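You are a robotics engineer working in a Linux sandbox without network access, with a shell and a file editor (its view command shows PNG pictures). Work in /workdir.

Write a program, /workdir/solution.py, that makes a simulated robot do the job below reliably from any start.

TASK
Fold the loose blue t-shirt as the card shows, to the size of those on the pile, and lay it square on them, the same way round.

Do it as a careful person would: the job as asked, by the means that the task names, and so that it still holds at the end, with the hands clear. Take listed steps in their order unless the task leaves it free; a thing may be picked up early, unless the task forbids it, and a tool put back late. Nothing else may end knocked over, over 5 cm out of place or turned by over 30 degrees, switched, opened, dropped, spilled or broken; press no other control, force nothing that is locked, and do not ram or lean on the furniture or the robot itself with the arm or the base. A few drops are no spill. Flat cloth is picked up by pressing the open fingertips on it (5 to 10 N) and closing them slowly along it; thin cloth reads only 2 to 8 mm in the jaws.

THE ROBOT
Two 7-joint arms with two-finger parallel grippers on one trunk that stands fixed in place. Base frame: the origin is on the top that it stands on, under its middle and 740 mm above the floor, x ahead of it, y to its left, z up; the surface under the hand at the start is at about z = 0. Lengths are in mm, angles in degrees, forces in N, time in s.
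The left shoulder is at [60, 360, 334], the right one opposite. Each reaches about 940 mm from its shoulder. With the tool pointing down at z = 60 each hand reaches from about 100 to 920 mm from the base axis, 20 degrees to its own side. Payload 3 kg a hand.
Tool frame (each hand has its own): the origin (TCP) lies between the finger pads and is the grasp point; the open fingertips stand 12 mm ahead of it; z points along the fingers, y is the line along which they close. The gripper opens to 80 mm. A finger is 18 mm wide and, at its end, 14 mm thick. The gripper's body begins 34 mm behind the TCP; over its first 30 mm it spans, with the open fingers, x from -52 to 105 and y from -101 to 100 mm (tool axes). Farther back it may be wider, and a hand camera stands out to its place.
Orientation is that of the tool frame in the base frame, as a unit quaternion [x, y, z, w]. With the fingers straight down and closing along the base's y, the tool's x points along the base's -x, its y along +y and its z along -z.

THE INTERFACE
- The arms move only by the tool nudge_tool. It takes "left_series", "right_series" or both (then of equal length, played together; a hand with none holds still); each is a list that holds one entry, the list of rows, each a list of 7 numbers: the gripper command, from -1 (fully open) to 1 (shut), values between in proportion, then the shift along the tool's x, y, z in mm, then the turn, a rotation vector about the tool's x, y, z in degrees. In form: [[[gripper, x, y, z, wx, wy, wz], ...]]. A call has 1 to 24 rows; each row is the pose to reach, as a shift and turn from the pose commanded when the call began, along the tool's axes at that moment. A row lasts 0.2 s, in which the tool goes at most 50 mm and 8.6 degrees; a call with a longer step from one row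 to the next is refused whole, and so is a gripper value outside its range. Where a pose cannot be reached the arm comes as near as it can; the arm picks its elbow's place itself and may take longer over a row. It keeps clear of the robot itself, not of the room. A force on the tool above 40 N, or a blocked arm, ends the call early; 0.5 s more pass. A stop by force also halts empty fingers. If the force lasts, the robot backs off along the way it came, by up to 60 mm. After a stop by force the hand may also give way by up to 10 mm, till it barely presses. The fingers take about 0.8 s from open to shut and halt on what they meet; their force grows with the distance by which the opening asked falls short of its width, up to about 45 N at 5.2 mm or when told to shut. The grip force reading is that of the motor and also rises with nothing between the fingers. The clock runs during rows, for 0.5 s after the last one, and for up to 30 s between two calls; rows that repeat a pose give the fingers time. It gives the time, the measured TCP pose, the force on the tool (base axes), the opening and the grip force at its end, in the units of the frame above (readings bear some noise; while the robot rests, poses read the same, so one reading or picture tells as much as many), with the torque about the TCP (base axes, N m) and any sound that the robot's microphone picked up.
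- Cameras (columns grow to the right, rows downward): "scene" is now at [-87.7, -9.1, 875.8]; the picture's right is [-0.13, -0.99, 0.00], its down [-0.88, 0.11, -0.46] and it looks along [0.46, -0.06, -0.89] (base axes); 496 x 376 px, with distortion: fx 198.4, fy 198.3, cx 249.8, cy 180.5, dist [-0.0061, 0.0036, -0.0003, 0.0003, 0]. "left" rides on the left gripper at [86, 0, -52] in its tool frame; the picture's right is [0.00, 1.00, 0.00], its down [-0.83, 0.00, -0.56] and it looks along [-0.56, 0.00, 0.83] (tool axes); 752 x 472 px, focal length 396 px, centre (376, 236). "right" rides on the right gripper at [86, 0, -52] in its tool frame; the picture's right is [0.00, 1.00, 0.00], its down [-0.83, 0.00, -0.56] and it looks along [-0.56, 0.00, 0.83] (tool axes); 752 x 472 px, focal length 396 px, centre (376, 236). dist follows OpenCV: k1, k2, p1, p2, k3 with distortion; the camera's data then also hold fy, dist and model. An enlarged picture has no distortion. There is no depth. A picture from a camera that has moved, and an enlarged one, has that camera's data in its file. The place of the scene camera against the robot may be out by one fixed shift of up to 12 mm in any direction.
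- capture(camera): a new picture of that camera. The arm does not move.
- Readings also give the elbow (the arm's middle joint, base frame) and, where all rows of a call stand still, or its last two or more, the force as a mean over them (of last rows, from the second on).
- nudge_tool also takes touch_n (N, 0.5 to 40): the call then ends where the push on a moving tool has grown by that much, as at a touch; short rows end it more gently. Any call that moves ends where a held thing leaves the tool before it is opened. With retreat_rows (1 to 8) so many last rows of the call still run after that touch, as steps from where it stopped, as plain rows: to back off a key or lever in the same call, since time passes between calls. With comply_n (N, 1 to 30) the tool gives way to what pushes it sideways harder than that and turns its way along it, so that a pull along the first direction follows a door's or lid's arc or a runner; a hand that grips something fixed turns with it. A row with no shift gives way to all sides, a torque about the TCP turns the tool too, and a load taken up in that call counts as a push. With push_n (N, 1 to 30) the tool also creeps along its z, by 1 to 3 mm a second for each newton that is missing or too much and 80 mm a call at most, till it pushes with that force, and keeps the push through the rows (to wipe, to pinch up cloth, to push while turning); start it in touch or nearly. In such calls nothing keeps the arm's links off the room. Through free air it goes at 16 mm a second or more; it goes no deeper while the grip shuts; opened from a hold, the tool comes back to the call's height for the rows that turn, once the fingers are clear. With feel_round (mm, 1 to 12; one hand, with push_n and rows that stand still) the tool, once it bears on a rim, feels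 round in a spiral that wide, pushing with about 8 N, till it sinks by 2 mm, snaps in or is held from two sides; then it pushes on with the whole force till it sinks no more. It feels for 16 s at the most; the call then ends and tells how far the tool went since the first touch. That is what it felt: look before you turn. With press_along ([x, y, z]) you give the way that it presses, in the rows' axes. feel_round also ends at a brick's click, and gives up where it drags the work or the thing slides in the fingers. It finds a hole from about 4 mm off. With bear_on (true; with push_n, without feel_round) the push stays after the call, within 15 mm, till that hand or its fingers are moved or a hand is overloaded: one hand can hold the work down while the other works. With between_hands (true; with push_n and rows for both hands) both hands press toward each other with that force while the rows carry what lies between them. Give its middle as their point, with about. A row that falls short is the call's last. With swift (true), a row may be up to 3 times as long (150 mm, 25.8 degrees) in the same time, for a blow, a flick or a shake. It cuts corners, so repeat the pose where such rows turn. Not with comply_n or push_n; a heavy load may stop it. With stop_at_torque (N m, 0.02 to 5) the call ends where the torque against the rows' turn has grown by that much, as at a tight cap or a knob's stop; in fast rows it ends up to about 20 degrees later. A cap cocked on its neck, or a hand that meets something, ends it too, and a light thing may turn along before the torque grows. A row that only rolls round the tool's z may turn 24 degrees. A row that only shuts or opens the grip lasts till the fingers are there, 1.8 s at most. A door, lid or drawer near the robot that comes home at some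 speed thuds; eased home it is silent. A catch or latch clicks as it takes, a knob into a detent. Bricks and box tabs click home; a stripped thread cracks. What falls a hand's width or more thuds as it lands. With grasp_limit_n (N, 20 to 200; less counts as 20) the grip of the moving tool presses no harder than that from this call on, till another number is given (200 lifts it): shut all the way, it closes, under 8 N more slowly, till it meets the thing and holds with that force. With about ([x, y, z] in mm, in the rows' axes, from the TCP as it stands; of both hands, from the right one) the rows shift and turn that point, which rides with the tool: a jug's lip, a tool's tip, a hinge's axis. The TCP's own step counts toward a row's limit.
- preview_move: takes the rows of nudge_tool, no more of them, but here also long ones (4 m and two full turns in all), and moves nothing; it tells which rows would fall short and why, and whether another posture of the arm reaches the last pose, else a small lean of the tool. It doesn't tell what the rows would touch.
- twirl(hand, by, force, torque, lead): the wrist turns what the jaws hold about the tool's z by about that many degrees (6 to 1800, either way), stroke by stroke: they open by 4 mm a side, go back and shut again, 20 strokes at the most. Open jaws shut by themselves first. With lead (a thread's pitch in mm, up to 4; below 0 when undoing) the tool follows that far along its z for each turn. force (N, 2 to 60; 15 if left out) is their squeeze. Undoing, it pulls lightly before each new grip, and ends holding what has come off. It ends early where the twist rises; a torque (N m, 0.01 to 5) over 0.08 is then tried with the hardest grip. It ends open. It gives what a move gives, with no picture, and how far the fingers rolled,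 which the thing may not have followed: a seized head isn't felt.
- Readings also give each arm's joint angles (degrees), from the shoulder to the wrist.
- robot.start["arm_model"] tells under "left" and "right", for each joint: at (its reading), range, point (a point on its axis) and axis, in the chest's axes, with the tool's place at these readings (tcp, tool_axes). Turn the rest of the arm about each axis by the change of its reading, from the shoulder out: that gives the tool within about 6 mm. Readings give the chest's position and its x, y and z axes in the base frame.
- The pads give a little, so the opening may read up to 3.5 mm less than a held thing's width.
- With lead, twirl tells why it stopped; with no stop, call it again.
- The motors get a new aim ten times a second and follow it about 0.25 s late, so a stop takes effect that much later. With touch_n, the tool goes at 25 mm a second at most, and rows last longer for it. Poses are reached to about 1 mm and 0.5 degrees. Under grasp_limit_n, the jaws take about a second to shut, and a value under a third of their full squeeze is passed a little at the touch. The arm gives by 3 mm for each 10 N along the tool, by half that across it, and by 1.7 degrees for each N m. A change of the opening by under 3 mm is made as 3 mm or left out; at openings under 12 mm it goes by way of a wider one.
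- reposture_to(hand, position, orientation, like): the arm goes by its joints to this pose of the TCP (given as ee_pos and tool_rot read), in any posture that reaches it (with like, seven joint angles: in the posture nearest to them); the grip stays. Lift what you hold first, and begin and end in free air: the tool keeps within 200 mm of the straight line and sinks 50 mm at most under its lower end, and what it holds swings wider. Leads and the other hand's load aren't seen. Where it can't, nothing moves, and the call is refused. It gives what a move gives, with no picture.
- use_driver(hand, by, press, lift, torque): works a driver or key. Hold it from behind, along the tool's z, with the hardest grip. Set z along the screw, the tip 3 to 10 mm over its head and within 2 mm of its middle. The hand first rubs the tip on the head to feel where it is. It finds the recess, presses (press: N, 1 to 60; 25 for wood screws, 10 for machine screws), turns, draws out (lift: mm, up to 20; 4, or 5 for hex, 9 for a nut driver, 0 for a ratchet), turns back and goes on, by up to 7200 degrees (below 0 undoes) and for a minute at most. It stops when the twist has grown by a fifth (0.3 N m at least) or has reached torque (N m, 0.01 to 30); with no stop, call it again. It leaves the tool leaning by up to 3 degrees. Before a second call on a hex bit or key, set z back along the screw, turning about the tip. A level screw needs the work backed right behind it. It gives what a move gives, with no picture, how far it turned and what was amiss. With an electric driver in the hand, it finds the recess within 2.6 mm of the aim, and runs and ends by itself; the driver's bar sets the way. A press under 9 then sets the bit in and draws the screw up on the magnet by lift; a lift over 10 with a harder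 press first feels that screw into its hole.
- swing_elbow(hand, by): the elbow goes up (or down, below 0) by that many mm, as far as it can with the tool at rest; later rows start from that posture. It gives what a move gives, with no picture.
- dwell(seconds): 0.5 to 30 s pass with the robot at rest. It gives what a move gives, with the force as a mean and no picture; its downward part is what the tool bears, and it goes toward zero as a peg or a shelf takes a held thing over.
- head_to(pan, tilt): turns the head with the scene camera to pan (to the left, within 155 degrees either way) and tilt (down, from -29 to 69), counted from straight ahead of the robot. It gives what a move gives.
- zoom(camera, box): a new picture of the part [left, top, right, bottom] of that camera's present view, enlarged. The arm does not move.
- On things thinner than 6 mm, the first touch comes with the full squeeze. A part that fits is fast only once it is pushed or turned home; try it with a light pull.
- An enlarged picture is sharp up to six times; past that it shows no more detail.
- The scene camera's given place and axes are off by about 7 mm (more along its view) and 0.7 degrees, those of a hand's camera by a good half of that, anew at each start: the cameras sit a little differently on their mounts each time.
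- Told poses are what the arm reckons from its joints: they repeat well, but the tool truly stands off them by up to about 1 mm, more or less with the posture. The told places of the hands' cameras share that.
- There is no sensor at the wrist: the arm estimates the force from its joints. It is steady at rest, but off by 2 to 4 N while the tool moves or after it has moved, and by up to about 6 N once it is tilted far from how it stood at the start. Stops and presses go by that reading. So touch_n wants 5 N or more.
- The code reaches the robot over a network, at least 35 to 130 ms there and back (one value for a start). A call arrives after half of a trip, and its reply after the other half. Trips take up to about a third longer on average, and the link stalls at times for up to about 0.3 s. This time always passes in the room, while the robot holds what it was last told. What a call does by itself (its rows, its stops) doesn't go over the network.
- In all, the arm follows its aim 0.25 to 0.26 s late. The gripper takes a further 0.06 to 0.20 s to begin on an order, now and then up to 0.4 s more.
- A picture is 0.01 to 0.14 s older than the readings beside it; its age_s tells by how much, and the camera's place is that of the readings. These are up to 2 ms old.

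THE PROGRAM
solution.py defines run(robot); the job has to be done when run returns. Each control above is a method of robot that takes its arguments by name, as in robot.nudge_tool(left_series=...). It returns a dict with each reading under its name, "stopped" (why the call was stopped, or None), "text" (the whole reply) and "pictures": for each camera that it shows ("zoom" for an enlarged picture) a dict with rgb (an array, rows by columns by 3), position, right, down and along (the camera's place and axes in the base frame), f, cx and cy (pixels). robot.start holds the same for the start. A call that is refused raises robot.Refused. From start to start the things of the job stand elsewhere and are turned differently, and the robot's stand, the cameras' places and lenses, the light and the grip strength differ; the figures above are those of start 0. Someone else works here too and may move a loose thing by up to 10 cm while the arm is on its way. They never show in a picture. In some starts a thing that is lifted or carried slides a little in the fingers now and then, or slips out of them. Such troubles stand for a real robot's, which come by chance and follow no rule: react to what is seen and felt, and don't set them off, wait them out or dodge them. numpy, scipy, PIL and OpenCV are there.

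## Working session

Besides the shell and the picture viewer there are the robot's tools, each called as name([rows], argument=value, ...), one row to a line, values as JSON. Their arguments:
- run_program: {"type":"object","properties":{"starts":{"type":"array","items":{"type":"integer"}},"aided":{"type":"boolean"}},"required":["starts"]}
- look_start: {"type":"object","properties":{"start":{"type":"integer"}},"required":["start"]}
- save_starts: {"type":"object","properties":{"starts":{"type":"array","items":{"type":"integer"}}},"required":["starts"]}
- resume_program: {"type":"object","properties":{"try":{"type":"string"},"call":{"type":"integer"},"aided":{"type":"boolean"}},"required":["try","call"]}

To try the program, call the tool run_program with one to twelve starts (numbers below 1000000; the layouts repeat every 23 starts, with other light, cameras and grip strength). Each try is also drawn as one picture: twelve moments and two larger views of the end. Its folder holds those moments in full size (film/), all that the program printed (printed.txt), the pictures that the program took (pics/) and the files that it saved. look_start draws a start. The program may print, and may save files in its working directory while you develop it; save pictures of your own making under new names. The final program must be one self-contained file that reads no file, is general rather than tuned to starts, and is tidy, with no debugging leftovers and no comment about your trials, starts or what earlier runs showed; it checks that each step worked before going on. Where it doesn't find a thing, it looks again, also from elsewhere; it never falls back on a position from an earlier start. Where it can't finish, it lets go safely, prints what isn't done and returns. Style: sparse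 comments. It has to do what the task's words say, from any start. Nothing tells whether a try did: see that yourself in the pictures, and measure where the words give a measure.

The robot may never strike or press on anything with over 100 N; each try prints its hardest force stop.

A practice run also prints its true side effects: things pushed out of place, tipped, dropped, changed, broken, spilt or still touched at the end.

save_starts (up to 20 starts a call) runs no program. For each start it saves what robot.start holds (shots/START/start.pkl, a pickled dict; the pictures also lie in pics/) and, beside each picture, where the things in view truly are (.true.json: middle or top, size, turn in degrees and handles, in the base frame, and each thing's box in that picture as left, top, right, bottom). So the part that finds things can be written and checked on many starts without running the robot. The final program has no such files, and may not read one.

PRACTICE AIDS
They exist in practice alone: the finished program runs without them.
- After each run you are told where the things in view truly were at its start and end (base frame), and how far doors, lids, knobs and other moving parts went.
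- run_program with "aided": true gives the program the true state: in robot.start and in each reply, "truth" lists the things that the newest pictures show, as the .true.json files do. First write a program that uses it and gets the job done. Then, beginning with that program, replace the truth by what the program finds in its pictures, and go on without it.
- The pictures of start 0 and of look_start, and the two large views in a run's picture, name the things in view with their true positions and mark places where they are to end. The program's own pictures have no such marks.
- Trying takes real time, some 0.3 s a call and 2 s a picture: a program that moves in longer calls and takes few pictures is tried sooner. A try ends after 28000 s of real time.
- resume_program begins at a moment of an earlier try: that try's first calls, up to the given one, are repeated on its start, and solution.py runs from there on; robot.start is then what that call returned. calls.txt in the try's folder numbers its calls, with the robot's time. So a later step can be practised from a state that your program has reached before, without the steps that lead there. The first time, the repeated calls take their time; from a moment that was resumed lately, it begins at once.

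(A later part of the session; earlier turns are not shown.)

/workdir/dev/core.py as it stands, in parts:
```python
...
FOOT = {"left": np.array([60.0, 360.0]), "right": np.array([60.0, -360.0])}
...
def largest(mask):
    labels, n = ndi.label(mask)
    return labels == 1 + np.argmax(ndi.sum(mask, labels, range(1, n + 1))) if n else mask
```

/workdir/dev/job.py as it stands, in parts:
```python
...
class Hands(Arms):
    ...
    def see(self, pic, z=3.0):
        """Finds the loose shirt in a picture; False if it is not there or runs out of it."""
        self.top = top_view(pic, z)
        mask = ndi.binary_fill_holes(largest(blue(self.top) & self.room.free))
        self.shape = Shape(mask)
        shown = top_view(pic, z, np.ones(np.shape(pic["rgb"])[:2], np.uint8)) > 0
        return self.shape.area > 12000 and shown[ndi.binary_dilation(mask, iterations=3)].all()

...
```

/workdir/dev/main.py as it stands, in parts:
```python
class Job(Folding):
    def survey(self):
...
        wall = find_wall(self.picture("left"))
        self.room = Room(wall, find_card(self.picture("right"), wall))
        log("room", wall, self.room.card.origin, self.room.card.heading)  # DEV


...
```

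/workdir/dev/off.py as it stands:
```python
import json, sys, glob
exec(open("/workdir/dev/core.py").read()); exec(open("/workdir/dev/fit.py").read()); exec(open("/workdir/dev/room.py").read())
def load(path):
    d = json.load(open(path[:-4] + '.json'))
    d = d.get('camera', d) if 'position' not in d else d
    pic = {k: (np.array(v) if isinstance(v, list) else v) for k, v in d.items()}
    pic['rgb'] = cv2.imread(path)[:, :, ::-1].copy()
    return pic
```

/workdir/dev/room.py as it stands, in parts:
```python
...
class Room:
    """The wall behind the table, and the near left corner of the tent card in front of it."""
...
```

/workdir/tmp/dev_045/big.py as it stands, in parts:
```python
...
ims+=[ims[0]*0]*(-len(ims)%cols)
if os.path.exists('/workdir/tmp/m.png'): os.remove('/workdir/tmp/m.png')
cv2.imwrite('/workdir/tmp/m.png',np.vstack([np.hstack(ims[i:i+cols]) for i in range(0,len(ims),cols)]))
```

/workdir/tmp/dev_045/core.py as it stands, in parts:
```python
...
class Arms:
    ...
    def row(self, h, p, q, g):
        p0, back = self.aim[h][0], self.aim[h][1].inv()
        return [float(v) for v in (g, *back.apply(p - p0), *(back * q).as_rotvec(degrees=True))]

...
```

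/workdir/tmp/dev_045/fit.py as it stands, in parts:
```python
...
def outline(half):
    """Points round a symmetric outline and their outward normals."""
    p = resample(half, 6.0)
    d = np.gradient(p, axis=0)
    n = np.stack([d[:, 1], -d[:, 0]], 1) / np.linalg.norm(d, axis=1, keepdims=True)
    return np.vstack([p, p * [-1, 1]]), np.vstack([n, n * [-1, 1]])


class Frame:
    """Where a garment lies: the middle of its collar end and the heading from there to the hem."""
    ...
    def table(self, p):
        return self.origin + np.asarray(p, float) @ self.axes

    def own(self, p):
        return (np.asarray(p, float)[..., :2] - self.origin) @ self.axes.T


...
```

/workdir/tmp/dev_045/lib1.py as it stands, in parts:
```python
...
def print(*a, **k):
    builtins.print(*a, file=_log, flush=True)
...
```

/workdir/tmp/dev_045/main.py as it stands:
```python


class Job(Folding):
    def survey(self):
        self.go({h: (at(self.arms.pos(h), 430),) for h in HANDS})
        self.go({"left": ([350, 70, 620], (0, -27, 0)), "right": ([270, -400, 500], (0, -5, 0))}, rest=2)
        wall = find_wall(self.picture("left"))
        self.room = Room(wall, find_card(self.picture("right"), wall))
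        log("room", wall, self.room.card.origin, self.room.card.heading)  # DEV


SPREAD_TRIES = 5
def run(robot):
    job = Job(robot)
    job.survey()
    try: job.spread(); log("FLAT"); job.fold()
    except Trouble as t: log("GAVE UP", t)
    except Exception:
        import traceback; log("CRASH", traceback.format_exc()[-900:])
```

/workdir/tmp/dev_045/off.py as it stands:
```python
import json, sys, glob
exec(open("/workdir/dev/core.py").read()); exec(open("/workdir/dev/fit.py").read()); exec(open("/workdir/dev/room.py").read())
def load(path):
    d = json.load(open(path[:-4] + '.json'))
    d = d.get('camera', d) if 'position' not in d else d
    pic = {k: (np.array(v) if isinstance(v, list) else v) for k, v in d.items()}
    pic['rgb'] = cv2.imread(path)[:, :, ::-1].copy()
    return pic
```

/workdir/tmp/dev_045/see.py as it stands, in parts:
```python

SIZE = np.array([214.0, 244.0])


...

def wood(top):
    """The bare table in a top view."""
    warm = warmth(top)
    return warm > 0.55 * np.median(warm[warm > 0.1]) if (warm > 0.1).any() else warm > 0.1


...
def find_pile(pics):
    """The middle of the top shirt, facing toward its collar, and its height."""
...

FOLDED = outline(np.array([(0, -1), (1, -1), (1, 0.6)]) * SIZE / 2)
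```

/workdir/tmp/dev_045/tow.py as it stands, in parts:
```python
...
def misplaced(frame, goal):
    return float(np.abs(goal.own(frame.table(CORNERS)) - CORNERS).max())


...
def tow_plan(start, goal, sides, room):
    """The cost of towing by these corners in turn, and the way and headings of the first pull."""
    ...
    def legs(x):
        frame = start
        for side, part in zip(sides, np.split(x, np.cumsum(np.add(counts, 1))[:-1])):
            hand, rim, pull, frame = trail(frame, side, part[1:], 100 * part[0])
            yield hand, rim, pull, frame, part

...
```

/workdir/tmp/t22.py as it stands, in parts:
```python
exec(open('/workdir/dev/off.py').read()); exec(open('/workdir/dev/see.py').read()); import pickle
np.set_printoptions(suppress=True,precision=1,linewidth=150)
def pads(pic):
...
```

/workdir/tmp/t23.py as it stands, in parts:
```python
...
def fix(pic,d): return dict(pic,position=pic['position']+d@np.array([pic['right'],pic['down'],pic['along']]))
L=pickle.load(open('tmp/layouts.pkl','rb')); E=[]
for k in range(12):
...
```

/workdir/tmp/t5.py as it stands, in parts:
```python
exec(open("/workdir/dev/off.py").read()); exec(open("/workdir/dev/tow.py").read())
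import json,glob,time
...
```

```bash
cd /workdir
ls tmp/*.py | tr '\n' ' '; grep -l tow_plan tmp/*.py; python - <<'E'
import pickle,glob,json
L=pickle.load(open('/workdir/tmp/layouts.pkl','rb'))
for k in range(12):
    S=pickle.load(open(f'/workdir/runs/041_start{k}/survey.pkl','rb'))
    P=max([t for t in S['pile0'][1]+S['pile1'][1] if 'folded' in t['name']],key=lambda t:t['centre'][2]); L[k]['pile']=(P['centre'][:2],P['yaw']+90)
print({k:v['pile'] for k,v in L.items() if k in (0,3,9,13)})
L[13]['pile']=L[13]['pile'] or ([150,-600],0)
pickle.dump(L,open('/workdir/tmp/layouts.pkl','wb'))
E
cat > tmp/t24.py <<'E'
exec(open('/workdir/dev/off.py').read()); exec(open('/workdir/dev/see.py').read()); exec(open('/workdir/dev/tow.py').read()); import pickle,time
L=pickle.load(open('tmp/layouts.pkl','rb')); ims=[]
def px(p): p=np.asarray(p,float); return np.round(np.stack([(220-p[...,1])*.25,(740-p[...,0])*.25],-1)*8).astype(np.int32)
def line(im,P,c,closed=True): cv2.polylines(im,[px(P)],closed,c,1,cv2.LINE_AA,3)
for k,v in L.items():
    R=Room(v['wall'],Frame(*v['card'])); goal=Frame(*v['pile']); start=Frame((v['wall']-170,R.middle),0)
    t=time.time(); plans=[(tow_plan(start,goal,s,R),s,tow_plan.legs) for s in ([-1],[-1,1])]
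    (c,hand,pull,fr),s,legs=min(plans,key=lambda p:p[0][0]+15*len(p[1]))
    im=np.full((235,265,3),255,np.uint8); cv2.circle(im,tuple(px(FOOT['right'])),int(87*2),(0,0,0),1,cv2.LINE_AA,3)
    line(im,R.card.table([(0,0),(0,193),(-420,193),(-420,0)]),(0,0,0)); C=np.array([(1,1),(1,-1),(-1,-1),(-1,1)])*(104,118); line(im,goal.table(C),(0,160,0))
    for i,(hand,rim,pull,f,part) in enumerate(legs):
        line(im,hand,(0,0,255) if i==0 else (255,0,255),False)
        for r in rim[::4]: line(im,cv2.convexHull(r.astype(np.float32))[:,0],(255,190,150))
        line(im,f.table(C),(255,0,0))
    cv2.putText(im,f'{k} {s} {plans[0][0][0]:.0f} {plans[1][0][0]:.0f} mis {misplaced(legs[-1][3],goal):.0f}',(2,12),0,.4,(0,0,0)); ims.append(im)
ims+=[ims[0]*0]*(-len(ims)%6); cv2.imwrite('tmp/m.png',np.vstack([np.hstack(ims[i:i+6]) for i in range(0,len(ims),6)])); print(time.time()-t)
E
python tmp/t24.py
```

```text
tmp/lay.py tmp/mont.py tmp/t.py tmp/t10.py tmp/t11.py tmp/t12.py tmp/t13.py tmp/t2.py tmp/t20.py tmp/t21.py tmp/t22.py tmp/t23.py tmp/t3.py tmp/t4.py tmp/t5.py tmp/t6.py tmp/t7.py tmp/t8.py tmp/t9.py tmp/wall.py tmp/t10.pyTraceback (most recent call last):
  File "<stdin>", line 5, in <module>
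ValueError: max() iterable argument is empty
Traceback (most recent call last):
  File "/workdir/tmp/t24.py", line 6, in <module>
    R=Room(v['wall'],Frame(*v['card'])); goal=Frame(*v['pile']); start=Frame((v['wall']-170,R.middle),0)
                                              ~~~~~^^^^^^^^^^^^
TypeError: __main__.Frame() argument after * must be an iterable, not NoneType
```

View /workdir/tmp/m.png

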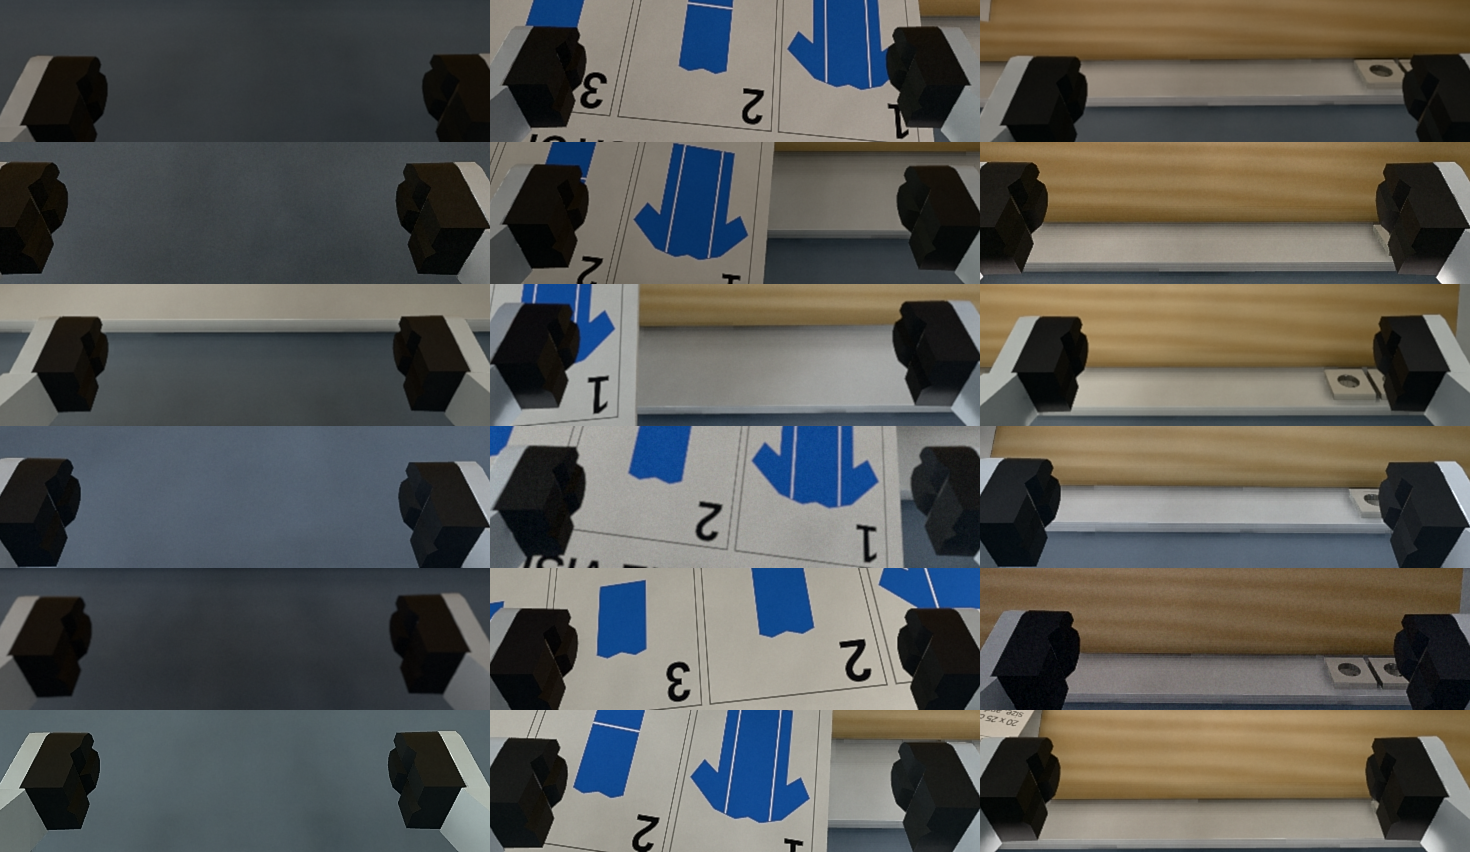

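```bash
cd /workdir; python - <<'E'
import pickle,glob,json,cv2,numpy as np
L=pickle.load(open('/workdir/tmp/layouts.pkl','rb')); ims=[]
for k in range(12):
    S=pickle.load(open(f'/workdir/runs/041_start{k}/survey.pkl','rb'))
    P=[(t['name'],t['centre'],t.get('yaw')) for t in S['pile0'][1]+S['pile1'][1] if t['name']!='folding card']
    if k in (0,3,9): print(k,P); ims.append(np.asarray(S['pile0'][0]['rgb'])[::2,::2,::-1])
for k in (3,13): ims.append(cv2.resize(cv2.imread(glob.glob(f'shots/{k}/pics/*scene.png')[0]),(311,236)))
cv2.imwrite('tmp/m.png',np.hstack(ims))
E
```

```text
0 [('blue t-shirt', [185.0, -132.0, 26.0], None), ('blue t-shirt', [185.0, -132.0, 26.0], None)]
3 [('blue t-shirt', [170.0, -114.0, 26.0], None), ('folded blue t-shirt', [145.0, -583.0, 52.0], -103.0), ('blue t-shirt', [170.0, -114.0, 26.0], None), ('folded blue t-shirt', [145.0, -583.0, 52.0], -103.0)]
9 [('blue t-shirt', [191.0, -107.0, 26.0], None), ('blue t-shirt', [191.0, -107.0, 26.0], None)]
```

View /workdir/tmp/m.png

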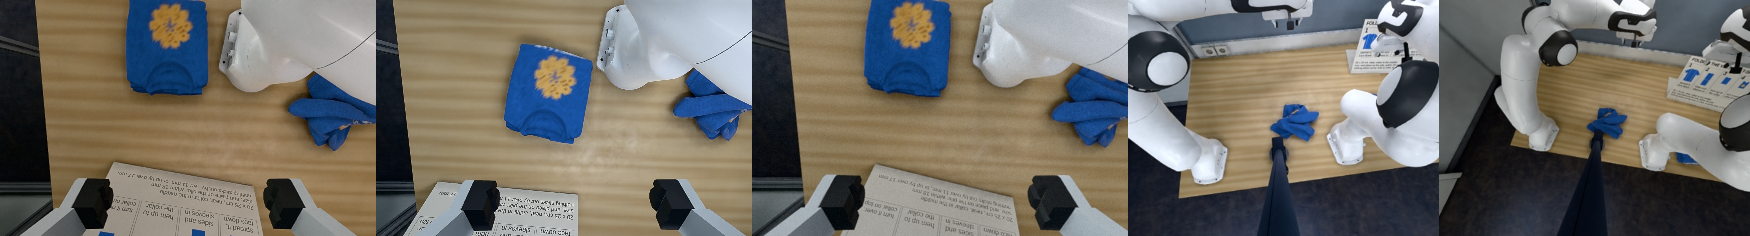

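```bash
cd /workdir; python - <<'E'
import pickle
L=pickle.load(open('/workdir/tmp/layouts.pkl','rb'))
L[3]['pile']=([145,-583],-13); L[9]['pile']=([25,-590],-3); L[13]['pile']=([150,-600],0)
pickle.dump(L,open('/workdir/tmp/layouts.pkl','wb'))
E
python tmp/t24.py
```

```text
0.5740797519683838
```

View /workdir/tmp/m.png

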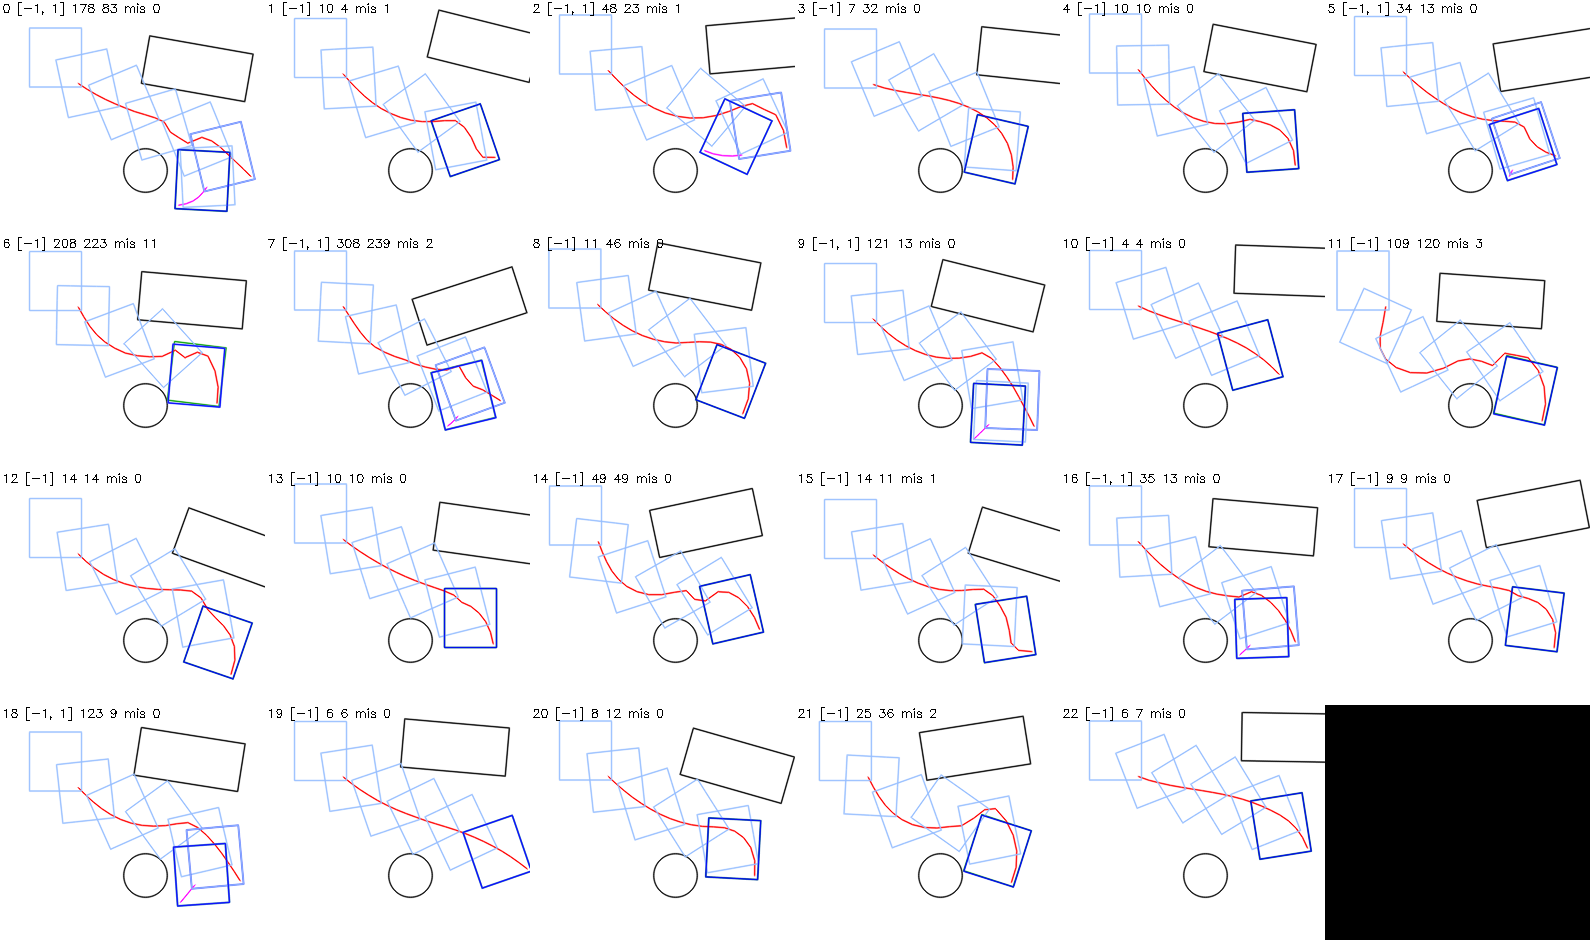

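```bash
cd /workdir; python - <<'E'
s=open('dev/see.py').read()
s=s.replace('''def wood(top):''','''# Where the open fingers show to a hand camera that sits as told: columns from the middle, and top row.
PADS = np.array([(152.0, 359.0)] * 2)


def find_pads(pic):
    light = cv2.GaussianBlur(np.asarray(pic["rgb"]).max(2).astype(np.float32), (0, 0), 1.2)[320:440]
    found = []
    for half in (light[:, 110:280], light[:, 641:471:-1]):
        pad, behind = np.percentile(half, [8, 70])
        dark = largest(ndi.binary_opening(half < 0.65 * pad + 0.35 * behind, np.ones((9, 9))))
        inner = np.nonzero(dark.any(0))[0].max(initial=0)
        if inner < 45:
            return PADS
        found.append((265.5 - inner, 320 + np.median(dark[:, inner - 40:inner - 18].argmax(0))))
    return np.array(found)


def remounted(pic, pads, depth=100.0):
    """The picture with its camera put where the view of the fingers shows it to be."""
    seen = depth * PADS[:, 0].sum() / pads[:, 0].sum()
    right = (pads[0, 0] - pads[1, 0]) / 2 * seen / pic["f"]
    down = ((PADS[0, 1] - pic["cy"]) * depth - (pads[:, 1].mean() - pic["cy"]) * seen) / pic["f"]
    axes = np.array([pic["right"], pic["down"], pic["along"]])
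    return dict(pic, position=pic["position"] + np.array([right, down, depth - seen]) @ axes)


def wood(top):''')
s=s.replace("FOLDED = outline(np.array([(0, -1), (1, -1), (1, 0.6)]) * SIZE / 2)\n","")
s=s.replace("SIZE = np.array([214.0, 244.0])","SIZE = np.array([214.0, 244.0])\nFOLDED = outline(np.array([(0, -116), (50, -114), (95, -106), (103, -40), (105, 70), (104, 111), (0, 112)], float))")
open('dev/see.py','w').write(s.rstrip()+"\n")
E
cat > tmp/t25.py <<'E'
exec(open('/workdir/dev/off.py').read()); exec(open('/workdir/dev/see.py').read()); import pickle,time
np.set_printoptions(suppress=True,precision=1,linewidth=150)
for k in range(12):
    S=pickle.load(open(f'runs/041_start{k}/survey.pkl','rb')); pads=find_pads(S['pile0'][0])
    T=[t for t in S['pile0'][1]+S['pile1'][1] if 'folded' in t['name']]
    t0=time.time(); f,h=find_pile([remounted(S[n][0],pads) for n in ('pile0','pile1')])
    if T: t=max(T,key=lambda t:t['centre'][2]); print(k,h,t['foot_top_z'],Frame(t['centre'][:2],t['yaw']+90).own(f.origin),round(f.heading-t['yaw']-90,1),round(time.time()-t0,1))
    else: print(k,h,f.origin,f.heading)
E
python tmp/t25.py
```

```text
0 54.0 [  23.5 -593.9] -1.0982058835854354
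1 58.0 [41.0, 62.0] [-0.8  1.3] -1.3 0.3
2 55.0 [41.0, 62.0] [2.  0.5] -0.9 0.3
3 55.0 [41.0, 62.0] [-3.4 -0.9] -0.1 0.3
4 56.0 [41.0, 62.0] [-2.3  0.4] -1.0 0.3
5 54.0 [41.0, 62.0] [-3.3 -0.3] -0.0 0.3
6 55.0 [41.0, 62.0] [-3.   0.4] -0.9 0.3
7 57.0 [41.0, 62.0] [0.3 0.9] -1.0 0.3
8 54.0 [41.0, 62.0] [-3.4  1.8] -0.6 0.3
9 59.0 [  31.9 -623.8] -5.333273054080976
10 58.0 [41.0, 62.0] [1.1 1.5] -1.3 0.3
11 52.0 [41.0, 62.0] [-3.   2.4] -0.2 0.3
```

```bash
cd /workdir; ls; ls dev; wc -l dev/*.py; cat dev/mk.sh; cat dev/main.py
```

```text
__pycache__
dev
pics
runs
shots
solution.py
start0
tmp
big.py
core.py
dbg.py
e1.py
e10.py
e11.py
e12.py
e13.py
e14.py
e15.py
e16.py
e17.py
e18.py
e19.py
e2.py
e20.py
e21.py
e22.py
e23.py
e24.py
e25.py
e26.py
e27.py
e28.py
e29.py
e3.py
e30.py
e4.py
e5.py
e6.py
e7.py
e8.py
e9.py
f1.py
f2.py
fit.py
fold.py
job.py
job_old.py
lib0.py
lib1.py
main.py
mk.sh
mock.py
mont.py
off.py
room.py
rows.py
scan.py
see.py
spread.py
sum.sh
tow.py
    16 dev/big.py
   193 dev/core.py
    35 dev/dbg.py
    20 dev/e1.py
    64 dev/e10.py
    58 dev/e11.py
    23 dev/e12.py
    66 dev/e13.py
    52 dev/e14.py
    38 dev/e15.py
    55 dev/e16.py
    10 dev/e17.py
    25 dev/e18.py
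    31 dev/e19.py
    23 dev/e2.py
     3 dev/e20.py
     5 dev/e21.py
    24 dev/e22.py
    23 dev/e23.py
    15 dev/e24.py
     6 dev/e25.py
    29 dev/e26.py
    13 dev/e27.py
    20 dev/e28.py
     8 dev/e29.py
    23 dev/e3.py
    16 dev/e30.py
    49 dev/e4.py
    28 dev/e5.py
    25 dev/e6.py
    27 dev/e7.py
    88 dev/e8.py
    47 dev/e9.py
    50 dev/f1.py
    61 dev/f2.py
   121 dev/fit.py
    69 dev/fold.py
   151 dev/job.py
   114 dev/job_old.py
    90 dev/lib0.py
    79 dev/lib1.py
    20 dev/main.py
    54 dev/mock.py
    16 dev/mont.py
     8 dev/off.py
    59 dev/room.py
    13 dev/rows.py
    27 dev/scan.py
   103 dev/see.py
   147 dev/spread.py
    57 dev/tow.py
  2397 total
#!/bin/bash
cd /workdir; cat dev/core.py dev/fit.py dev/room.py dev/see.py dev/tow.py dev/dbg.py dev/job.py dev/spread.py dev/fold.py "$@" > solution.py; python -m py_compile solution.py && echo ok


class Job(Folding):
    def survey(self):
        self.go({h: (at(self.pos(h), 430),) for h in HANDS})
        self.go({"left": ([350, 70, 620], (0, -27)), "right": ([270, -400, 500], (0, -5))}, rest=2)
        wall = find_wall(self.picture("left"))
        self.room = Room(wall, find_card(self.picture("right"), wall))
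        log("room", wall, self.room.card.origin, self.room.card.heading)  # DEV


SPREAD_TRIES = 5
VARIANT = [0]
def run(robot):
    job = Job(robot); 
    job.survey()
    try: job.spread(); log("FLAT"); job.fold()
    except Trouble as t: log("GAVE UP", t)
    except Exception:
        import traceback; log("CRASH", traceback.format_exc()[-900:])
```

```bash
cd /workdir; cat dev/core.py
```

```text
import itertools

import numpy as np
import cv2
from scipy import ndimage as ndi
from scipy.optimize import least_squares
from scipy.spatial.transform import Rotation as Rot

HANDS = ("left", "right")
SIDE = {"left": 1, "right": -1}
FOOT = {"left": np.array([60.0, 360.0]), "right": np.array([60.0, -360.0])}
OPEN, SHUT = -1.0, 1.0
SWING = 6


def unit(v):
    return np.asarray(v, float) / max(np.linalg.norm(v), 1e-9)


def perp(u):
    return np.array([-u[1], u[0]])


def heading(v):
    return float(np.degrees(np.arctan2(v[1], v[0])))


def along(deg):
    return np.array([np.cos(np.radians(deg)), np.sin(np.radians(deg))])


def wrap(a, period=360.0):
    return (a + period / 2) % period - period / 2


def at(p, z):
    return np.array([p[0], p[1], z], float)


def dist(a, b):
    return float(np.linalg.norm(np.asarray(a, float) - b))


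def jaws(mm):
    return 1 - mm / 40.0


def ori(yaw=0.0, lean=0.0, roll=0.0):
    """Fingers down, closing across the heading yaw; their tips lean toward it and roll to its left."""
    return Rot.from_euler("ZYX", np.stack(np.broadcast_arrays(yaw, 180 - np.asarray(lean), -np.asarray(roll)), -1), degrees=True)


class Trouble(Exception):
    """A step did not work; the job looks again and goes on from what it sees."""


class Arms:
    """Moves the hands. An aim is (x, y, z, yaw, lean, roll, grip); a waypoint is (place, turn, grip), where None keeps a value."""

    def __init__(self, robot):
        self.robot, self.now = robot, robot.start
        self.aim = {h: np.r_[self.measured(h), np.clip(jaws(self.width(h)), -1, 1)] for h in HANDS}
        for h in HANDS:  # DEV
            if self.width(h) < 25 and self.now[h + "_gripper_force"] > 2: self.aim[h][6] = SHUT  # DEV

    def measured(self, h):
        yaw, pitch, roll = (Rot.from_quat(self.now[h + "_tool_rot"]) * ori().inv()).as_euler("ZYX", degrees=True)
        joints = self.now[h + "_joint angles"]
        wound = SIDE[h] * (joints[6] - joints[0])
        return np.r_[self.now[h + "_ee_pos"], wound + wrap(yaw - wound), -pitch, roll]

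    def pos(self, h):
        return self.aim[h][:3].copy()

    def turn(self, h):
        return self.aim[h][3:5].copy()

    def width(self, h):
        return self.now[h + "_grip_width"]

    def holds(self, h):
        return self.aim[h][6] == SHUT and 0.9 < self.width(h) < 40

    def series(self, h, rows):
        back = ori(*self.aim[h][3:6]).inv()
        turns = (back * ori(*rows[:, 3:6].T)).as_rotvec(degrees=True)
        return [np.c_[rows[:, 6], back.apply(rows[:, :3] - self.pos(h)), turns].tolist()]

    def play(self, rows, **options):
        """Runs each hand's rows of aims; True if all were reached."""
        for first in range(0, max(map(len, rows.values())), 24):
            part = {h: r[first:first + 24] for h, r in rows.items()}
            self.now = self.robot.nudge_tool(**{h + "_series": self.series(h, r) for h, r in part.items()}, **options)
            stop = self.now["stopped"]
            reached = not stop
            self.aim.update({h: r[-1].copy() for h, r in part.items()})
            trace(self, part, options)  # DEV
            for h, aim in self.aim.items():
                pose = self.measured(h)
                if dist(pose[:3], aim[:3]) > 12 or dist(wrap(pose[3:] - aim[3:6]), 0) > 6 or "now the measured one" in (stop or ""):
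                    aim[:6], reached = pose, False
                elif stop and h in part:
                    aim[:3] = pose[:3]
            if not reached:
                return False
        return True

    def rows(self, ways, step=48.0):
        """Rows that take the hands through their waypoints together."""
        ways = {h: [way] if isinstance(way, tuple) else way for h, way in ways.items()}
        rows = {h: [self.aim[h]] for h in ways}
        for i in range(max(map(len, ways.values()))):
            goals = {h: rows[h][-1].copy() for h in ways}
            for h, way in ways.items():
                for part, value in zip((slice(0, 3), slice(3, 5), 6), way[min(i, len(way) - 1)]):
                    if value is not None:
                        goals[h][part] = value
                goals[h][5] = 0
            legs = [goals[h] - rows[h][-1] for h in ways]
            n = int(np.ceil(max(max(dist(d[:3], 0) / step, (dist(d[3:5], 0) + abs(d[5])) / 8.3, 1) for d in legs)))
            for h in ways:
                leg = np.linspace(rows[h][-1], goals[h], n + 1)[1:]
                leg[:, 6] = goals[h][6]
                rows[h] += list(leg)
        return {h: np.array(r[1:]) for h, r in rows.items()}

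    def move(self, ways, step=48.0, rest=0, smooth=False, **options):
        """A smooth move is averaged over one swing of the hanging shirt, which leaves that still."""
        rows = {h: np.vstack([r] + [r[-1]] * rest) for h, r in self.rows(ways, step).items()}
        if smooth:
            for h, r in rows.items():
                padded = np.vstack([self.aim[h]] * (SWING - 1) + [r] + [r[-1]] * (SWING - 1))
                rows[h] = np.array([np.r_[padded[i:i + SWING, :6].mean(0), r[-1, 6]] for i in range(len(r) + SWING - 1)])
        return self.play(rows, **options)

    def go(self, ways, **options):
        if not self.move(ways, **options):
            raise Trouble("a move fell short")

    def posture(self, h, p, turn):
        """Joint angles from which the elbow stays upright as the arm swings in to its work."""
        inward = -SIDE[h] * heading(np.asarray(p[:2]) - FOOT[h])
        twist = np.clip(0.5 * (inward - 30), -20, 10)
        return [float(v) for v in (inward - twist, -15, twist, 130, 0, 65, inward + SIDE[h] * turn[0])]

    def reposture(self, h, p, turn):
        like = self.posture(h, p, turn)
        self.now = self.robot.reposture_to(hand=h, position=[float(v) for v in p], orientation=ori(*turn).as_quat().tolist(), like=like)
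        open("trace.txt", "a").write(f"{self.now['t']} repost {h} {self.now[h + '_ee_pos']} q{[round(v) for v in self.now[h + '_joint angles']]}\n")  # DEV
        pose = self.measured(h)
        self.aim[h][:6] = np.r_[p, turn, 0] if dist(pose[:3], p) < 5 else pose


# Top views are maps of the table: far side up, the robot's left on the left.
MAP_X, MAP_Y, CELL, MAP_SHAPE = 800.0, 700.0, 2.0, (470, 820)


def map_xy(rows, cols):
    return np.stack([MAP_X - np.asarray(rows) * CELL, MAP_Y - np.asarray(cols) * CELL], -1)


def map_px(p):
    p = np.asarray(p, float)
    return np.stack([MAP_Y - p[..., 1], MAP_X - p[..., 0]], -1) / CELL


MAP = map_xy(*np.indices(MAP_SHAPE))


def points(mask):
    return map_xy(*np.nonzero(mask))


def project(pic, p):
    d = np.asarray(p, float) - pic["position"]
    depth = np.maximum(d @ pic["along"], 1e-3)
    return np.stack([pic["f"] * (d @ pic["right"]) / depth + pic["cx"] - 0.5,
                     pic.get("fy", pic["f"]) * (d @ pic["down"]) / depth + pic["cy"] - 0.5], -1)


def top_view(pic, z=3.0, image=None):
    uv = project(pic, np.dstack([MAP, np.full(MAP_SHAPE, z)])).astype(np.float32)
    return cv2.remap(np.asarray(pic["rgb"]) if image is None else image, uv, None, cv2.INTER_LINEAR)


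def warmth(rgb, dark=12):
    f = cv2.GaussianBlur(rgb.astype(np.float32), (0, 0), 0.7)
    return (f[..., 0] - f[..., 2]) / (f[..., 0] + f[..., 2] + dark)


def largest(mask):
    labels, n = ndi.label(mask)
    return labels == 1 + np.argmax(ndi.sum(mask, labels, range(1, n + 1))) if n else mask
```

```bash
cd /workdir; cat dev/see.py
```

```text
SIZE = np.array([214.0, 244.0])
FOLDED = outline(np.array([(0, -116), (50, -114), (95, -106), (103, -40), (105, 70), (104, 111), (0, 112)], float))


def blue(rgb):
    sure = ndi.binary_opening(warmth(rgb, 100) < -0.21)
    return ndi.binary_opening((warmth(rgb) < -0.25) & ndi.binary_dilation(sure, iterations=2))


# Where the open fingers show to a hand camera that sits as told: columns from the middle, and top row.
PADS = np.array([(152.0, 359.0)] * 2)


def find_pads(pic):
    light = cv2.GaussianBlur(np.asarray(pic["rgb"]).max(2).astype(np.float32), (0, 0), 1.2)[320:440]
    found = []
    for half in (light[:, 110:280], light[:, 641:471:-1]):
        pad, behind = np.percentile(half, [8, 70])
        dark = largest(ndi.binary_opening(half < 0.65 * pad + 0.35 * behind, np.ones((9, 9))))
        inner = np.nonzero(dark.any(0))[0].max(initial=0)
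        if inner < 45:
            return PADS
        found.append((265.5 - inner, 320 + np.median(dark[:, inner - 40:inner - 18].argmax(0))))
    return np.array(found)


def remounted(pic, pads, depth=100.0):
    """The picture with its camera put where the view of the fingers shows it to be."""
    seen = depth * PADS[:, 0].sum() / pads[:, 0].sum()
    right = (pads[0, 0] - pads[1, 0]) / 2 * seen / pic["f"]
    down = ((PADS[0, 1] - pic["cy"]) * depth - (pads[:, 1].mean() - pic["cy"]) * seen) / pic["f"]
    axes = np.array([pic["right"], pic["down"], pic["along"]])
    return dict(pic, position=pic["position"] + np.array([right, down, depth - seen]) @ axes)


def wood(top):
    """The bare table in a top view."""
    warm = warmth(top)
    return warm > 0.55 * np.median(warm[warm > 0.1]) if (warm > 0.1).any() else warm > 0.1


def find_wall(pic):
    bare = ndi.binary_opening(wood(top_view(pic, 0)), iterations=3)[:, (MAP[0, :, 1] > -150) & (MAP[0, :, 1] < 330)]
    rows = np.nonzero(bare.mean(1) > 0.3)[0]
    return float(MAP[rows[0], 0, 0]) if len(rows) else None


def find_card(pic, wall):
    """The card's near left corner, facing along its depth; None if there is none."""
    top = top_view(pic, 0)
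    light, bare = top.astype(float).mean(2), wood(top)
    paper = ~bare & ~blue(top) & (light > 0.5 * np.median(light[bare])) & (MAP[..., 0] > 200) & (MAP[..., 0] < wall - 20)
    paper = largest(ndi.binary_opening(ndi.binary_fill_holes(ndi.binary_closing(paper, iterations=2)), iterations=4))
    if paper.sum() * CELL ** 2 < 8000:
        return None
    hull = cv2.approxPolyDP(cv2.convexHull(points(paper).astype(np.float32)), 7, True)[:, 0]
    a, b = max(zip(hull, np.roll(hull, -1, 0)), key=lambda e: 2 * (e[0][1] - e[1][1]) - dist(*e))
    front = Frame(a, heading(perp(b - a)))
    own = front.own(points(paper))
    return Frame(front.table([own[own[:, 1] < 25, 0].max(), 0]), front.heading)


def relief(pics, xy, heights):
    """The height at each place of a grid, from pictures taken side by side."""
    def grain(pic):
        light = np.log(np.asarray(pic["rgb"], np.float32).sum(2) + 20)
        return cv2.GaussianBlur(light, (0, 0), 0.8) - cv2.GaussianBlur(light, (0, 0), 5)

    grains, score = [grain(p) for p in pics], []
    for z in heights:
        grid = np.dstack([xy, np.full(xy.shape[:2], z)])
        seen = np.array([cv2.remap(g, project(p, grid).astype(np.float32), None, cv2.INTER_LINEAR) for p, g in zip(pics, grains)])
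        common, total = (cv2.GaussianBlur(v, (0, 0), 2.5) for v in (seen.mean(0) ** 2, (seen ** 2).mean(0)))
        score.append(common / (total + 1e-6))
    return ndi.median_filter(heights[np.argmax(score, 0)], 5)


def grid(frame, half):
    g = np.arange(-half, half + 1, CELL)
    return frame.table(np.stack(np.meshgrid(g, g), -1))


def pile_mask(top):
    return largest(ndi.binary_fill_holes(ndi.binary_closing(blue(top) & (MAP[..., 1] < -390), iterations=6)))


def box_frame(shape, toward):
    """The middle of a squarish silhouette, and the way of its sides nearest to a heading."""
    middle, _, angle = cv2.minAreaRect(shape.points.astype(np.float32))
    return Frame(middle, toward + wrap(angle - toward, 90))


def find_pile(pics):
    """The middle of the top shirt, facing toward its collar, and its height."""
    middle = points(pile_mask(top_view(pics[0], 40))).mean(0)
    height = float(np.median(relief(pics, grid(Frame(middle, 0), 70), np.arange(0, 130, 1.0))))
    top = top_view(pics[0], height - 8)
    shape = Shape(pile_mask(top))
    motif = points(ndi.binary_erosion(shape.mask, iterations=6) & wood(top))
    frame = box_frame(shape, heading(shape.points.mean(0) - motif.mean(0)) if len(motif) > 100 else 0)
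    return shape.refine(frame, FOLDED), height
```

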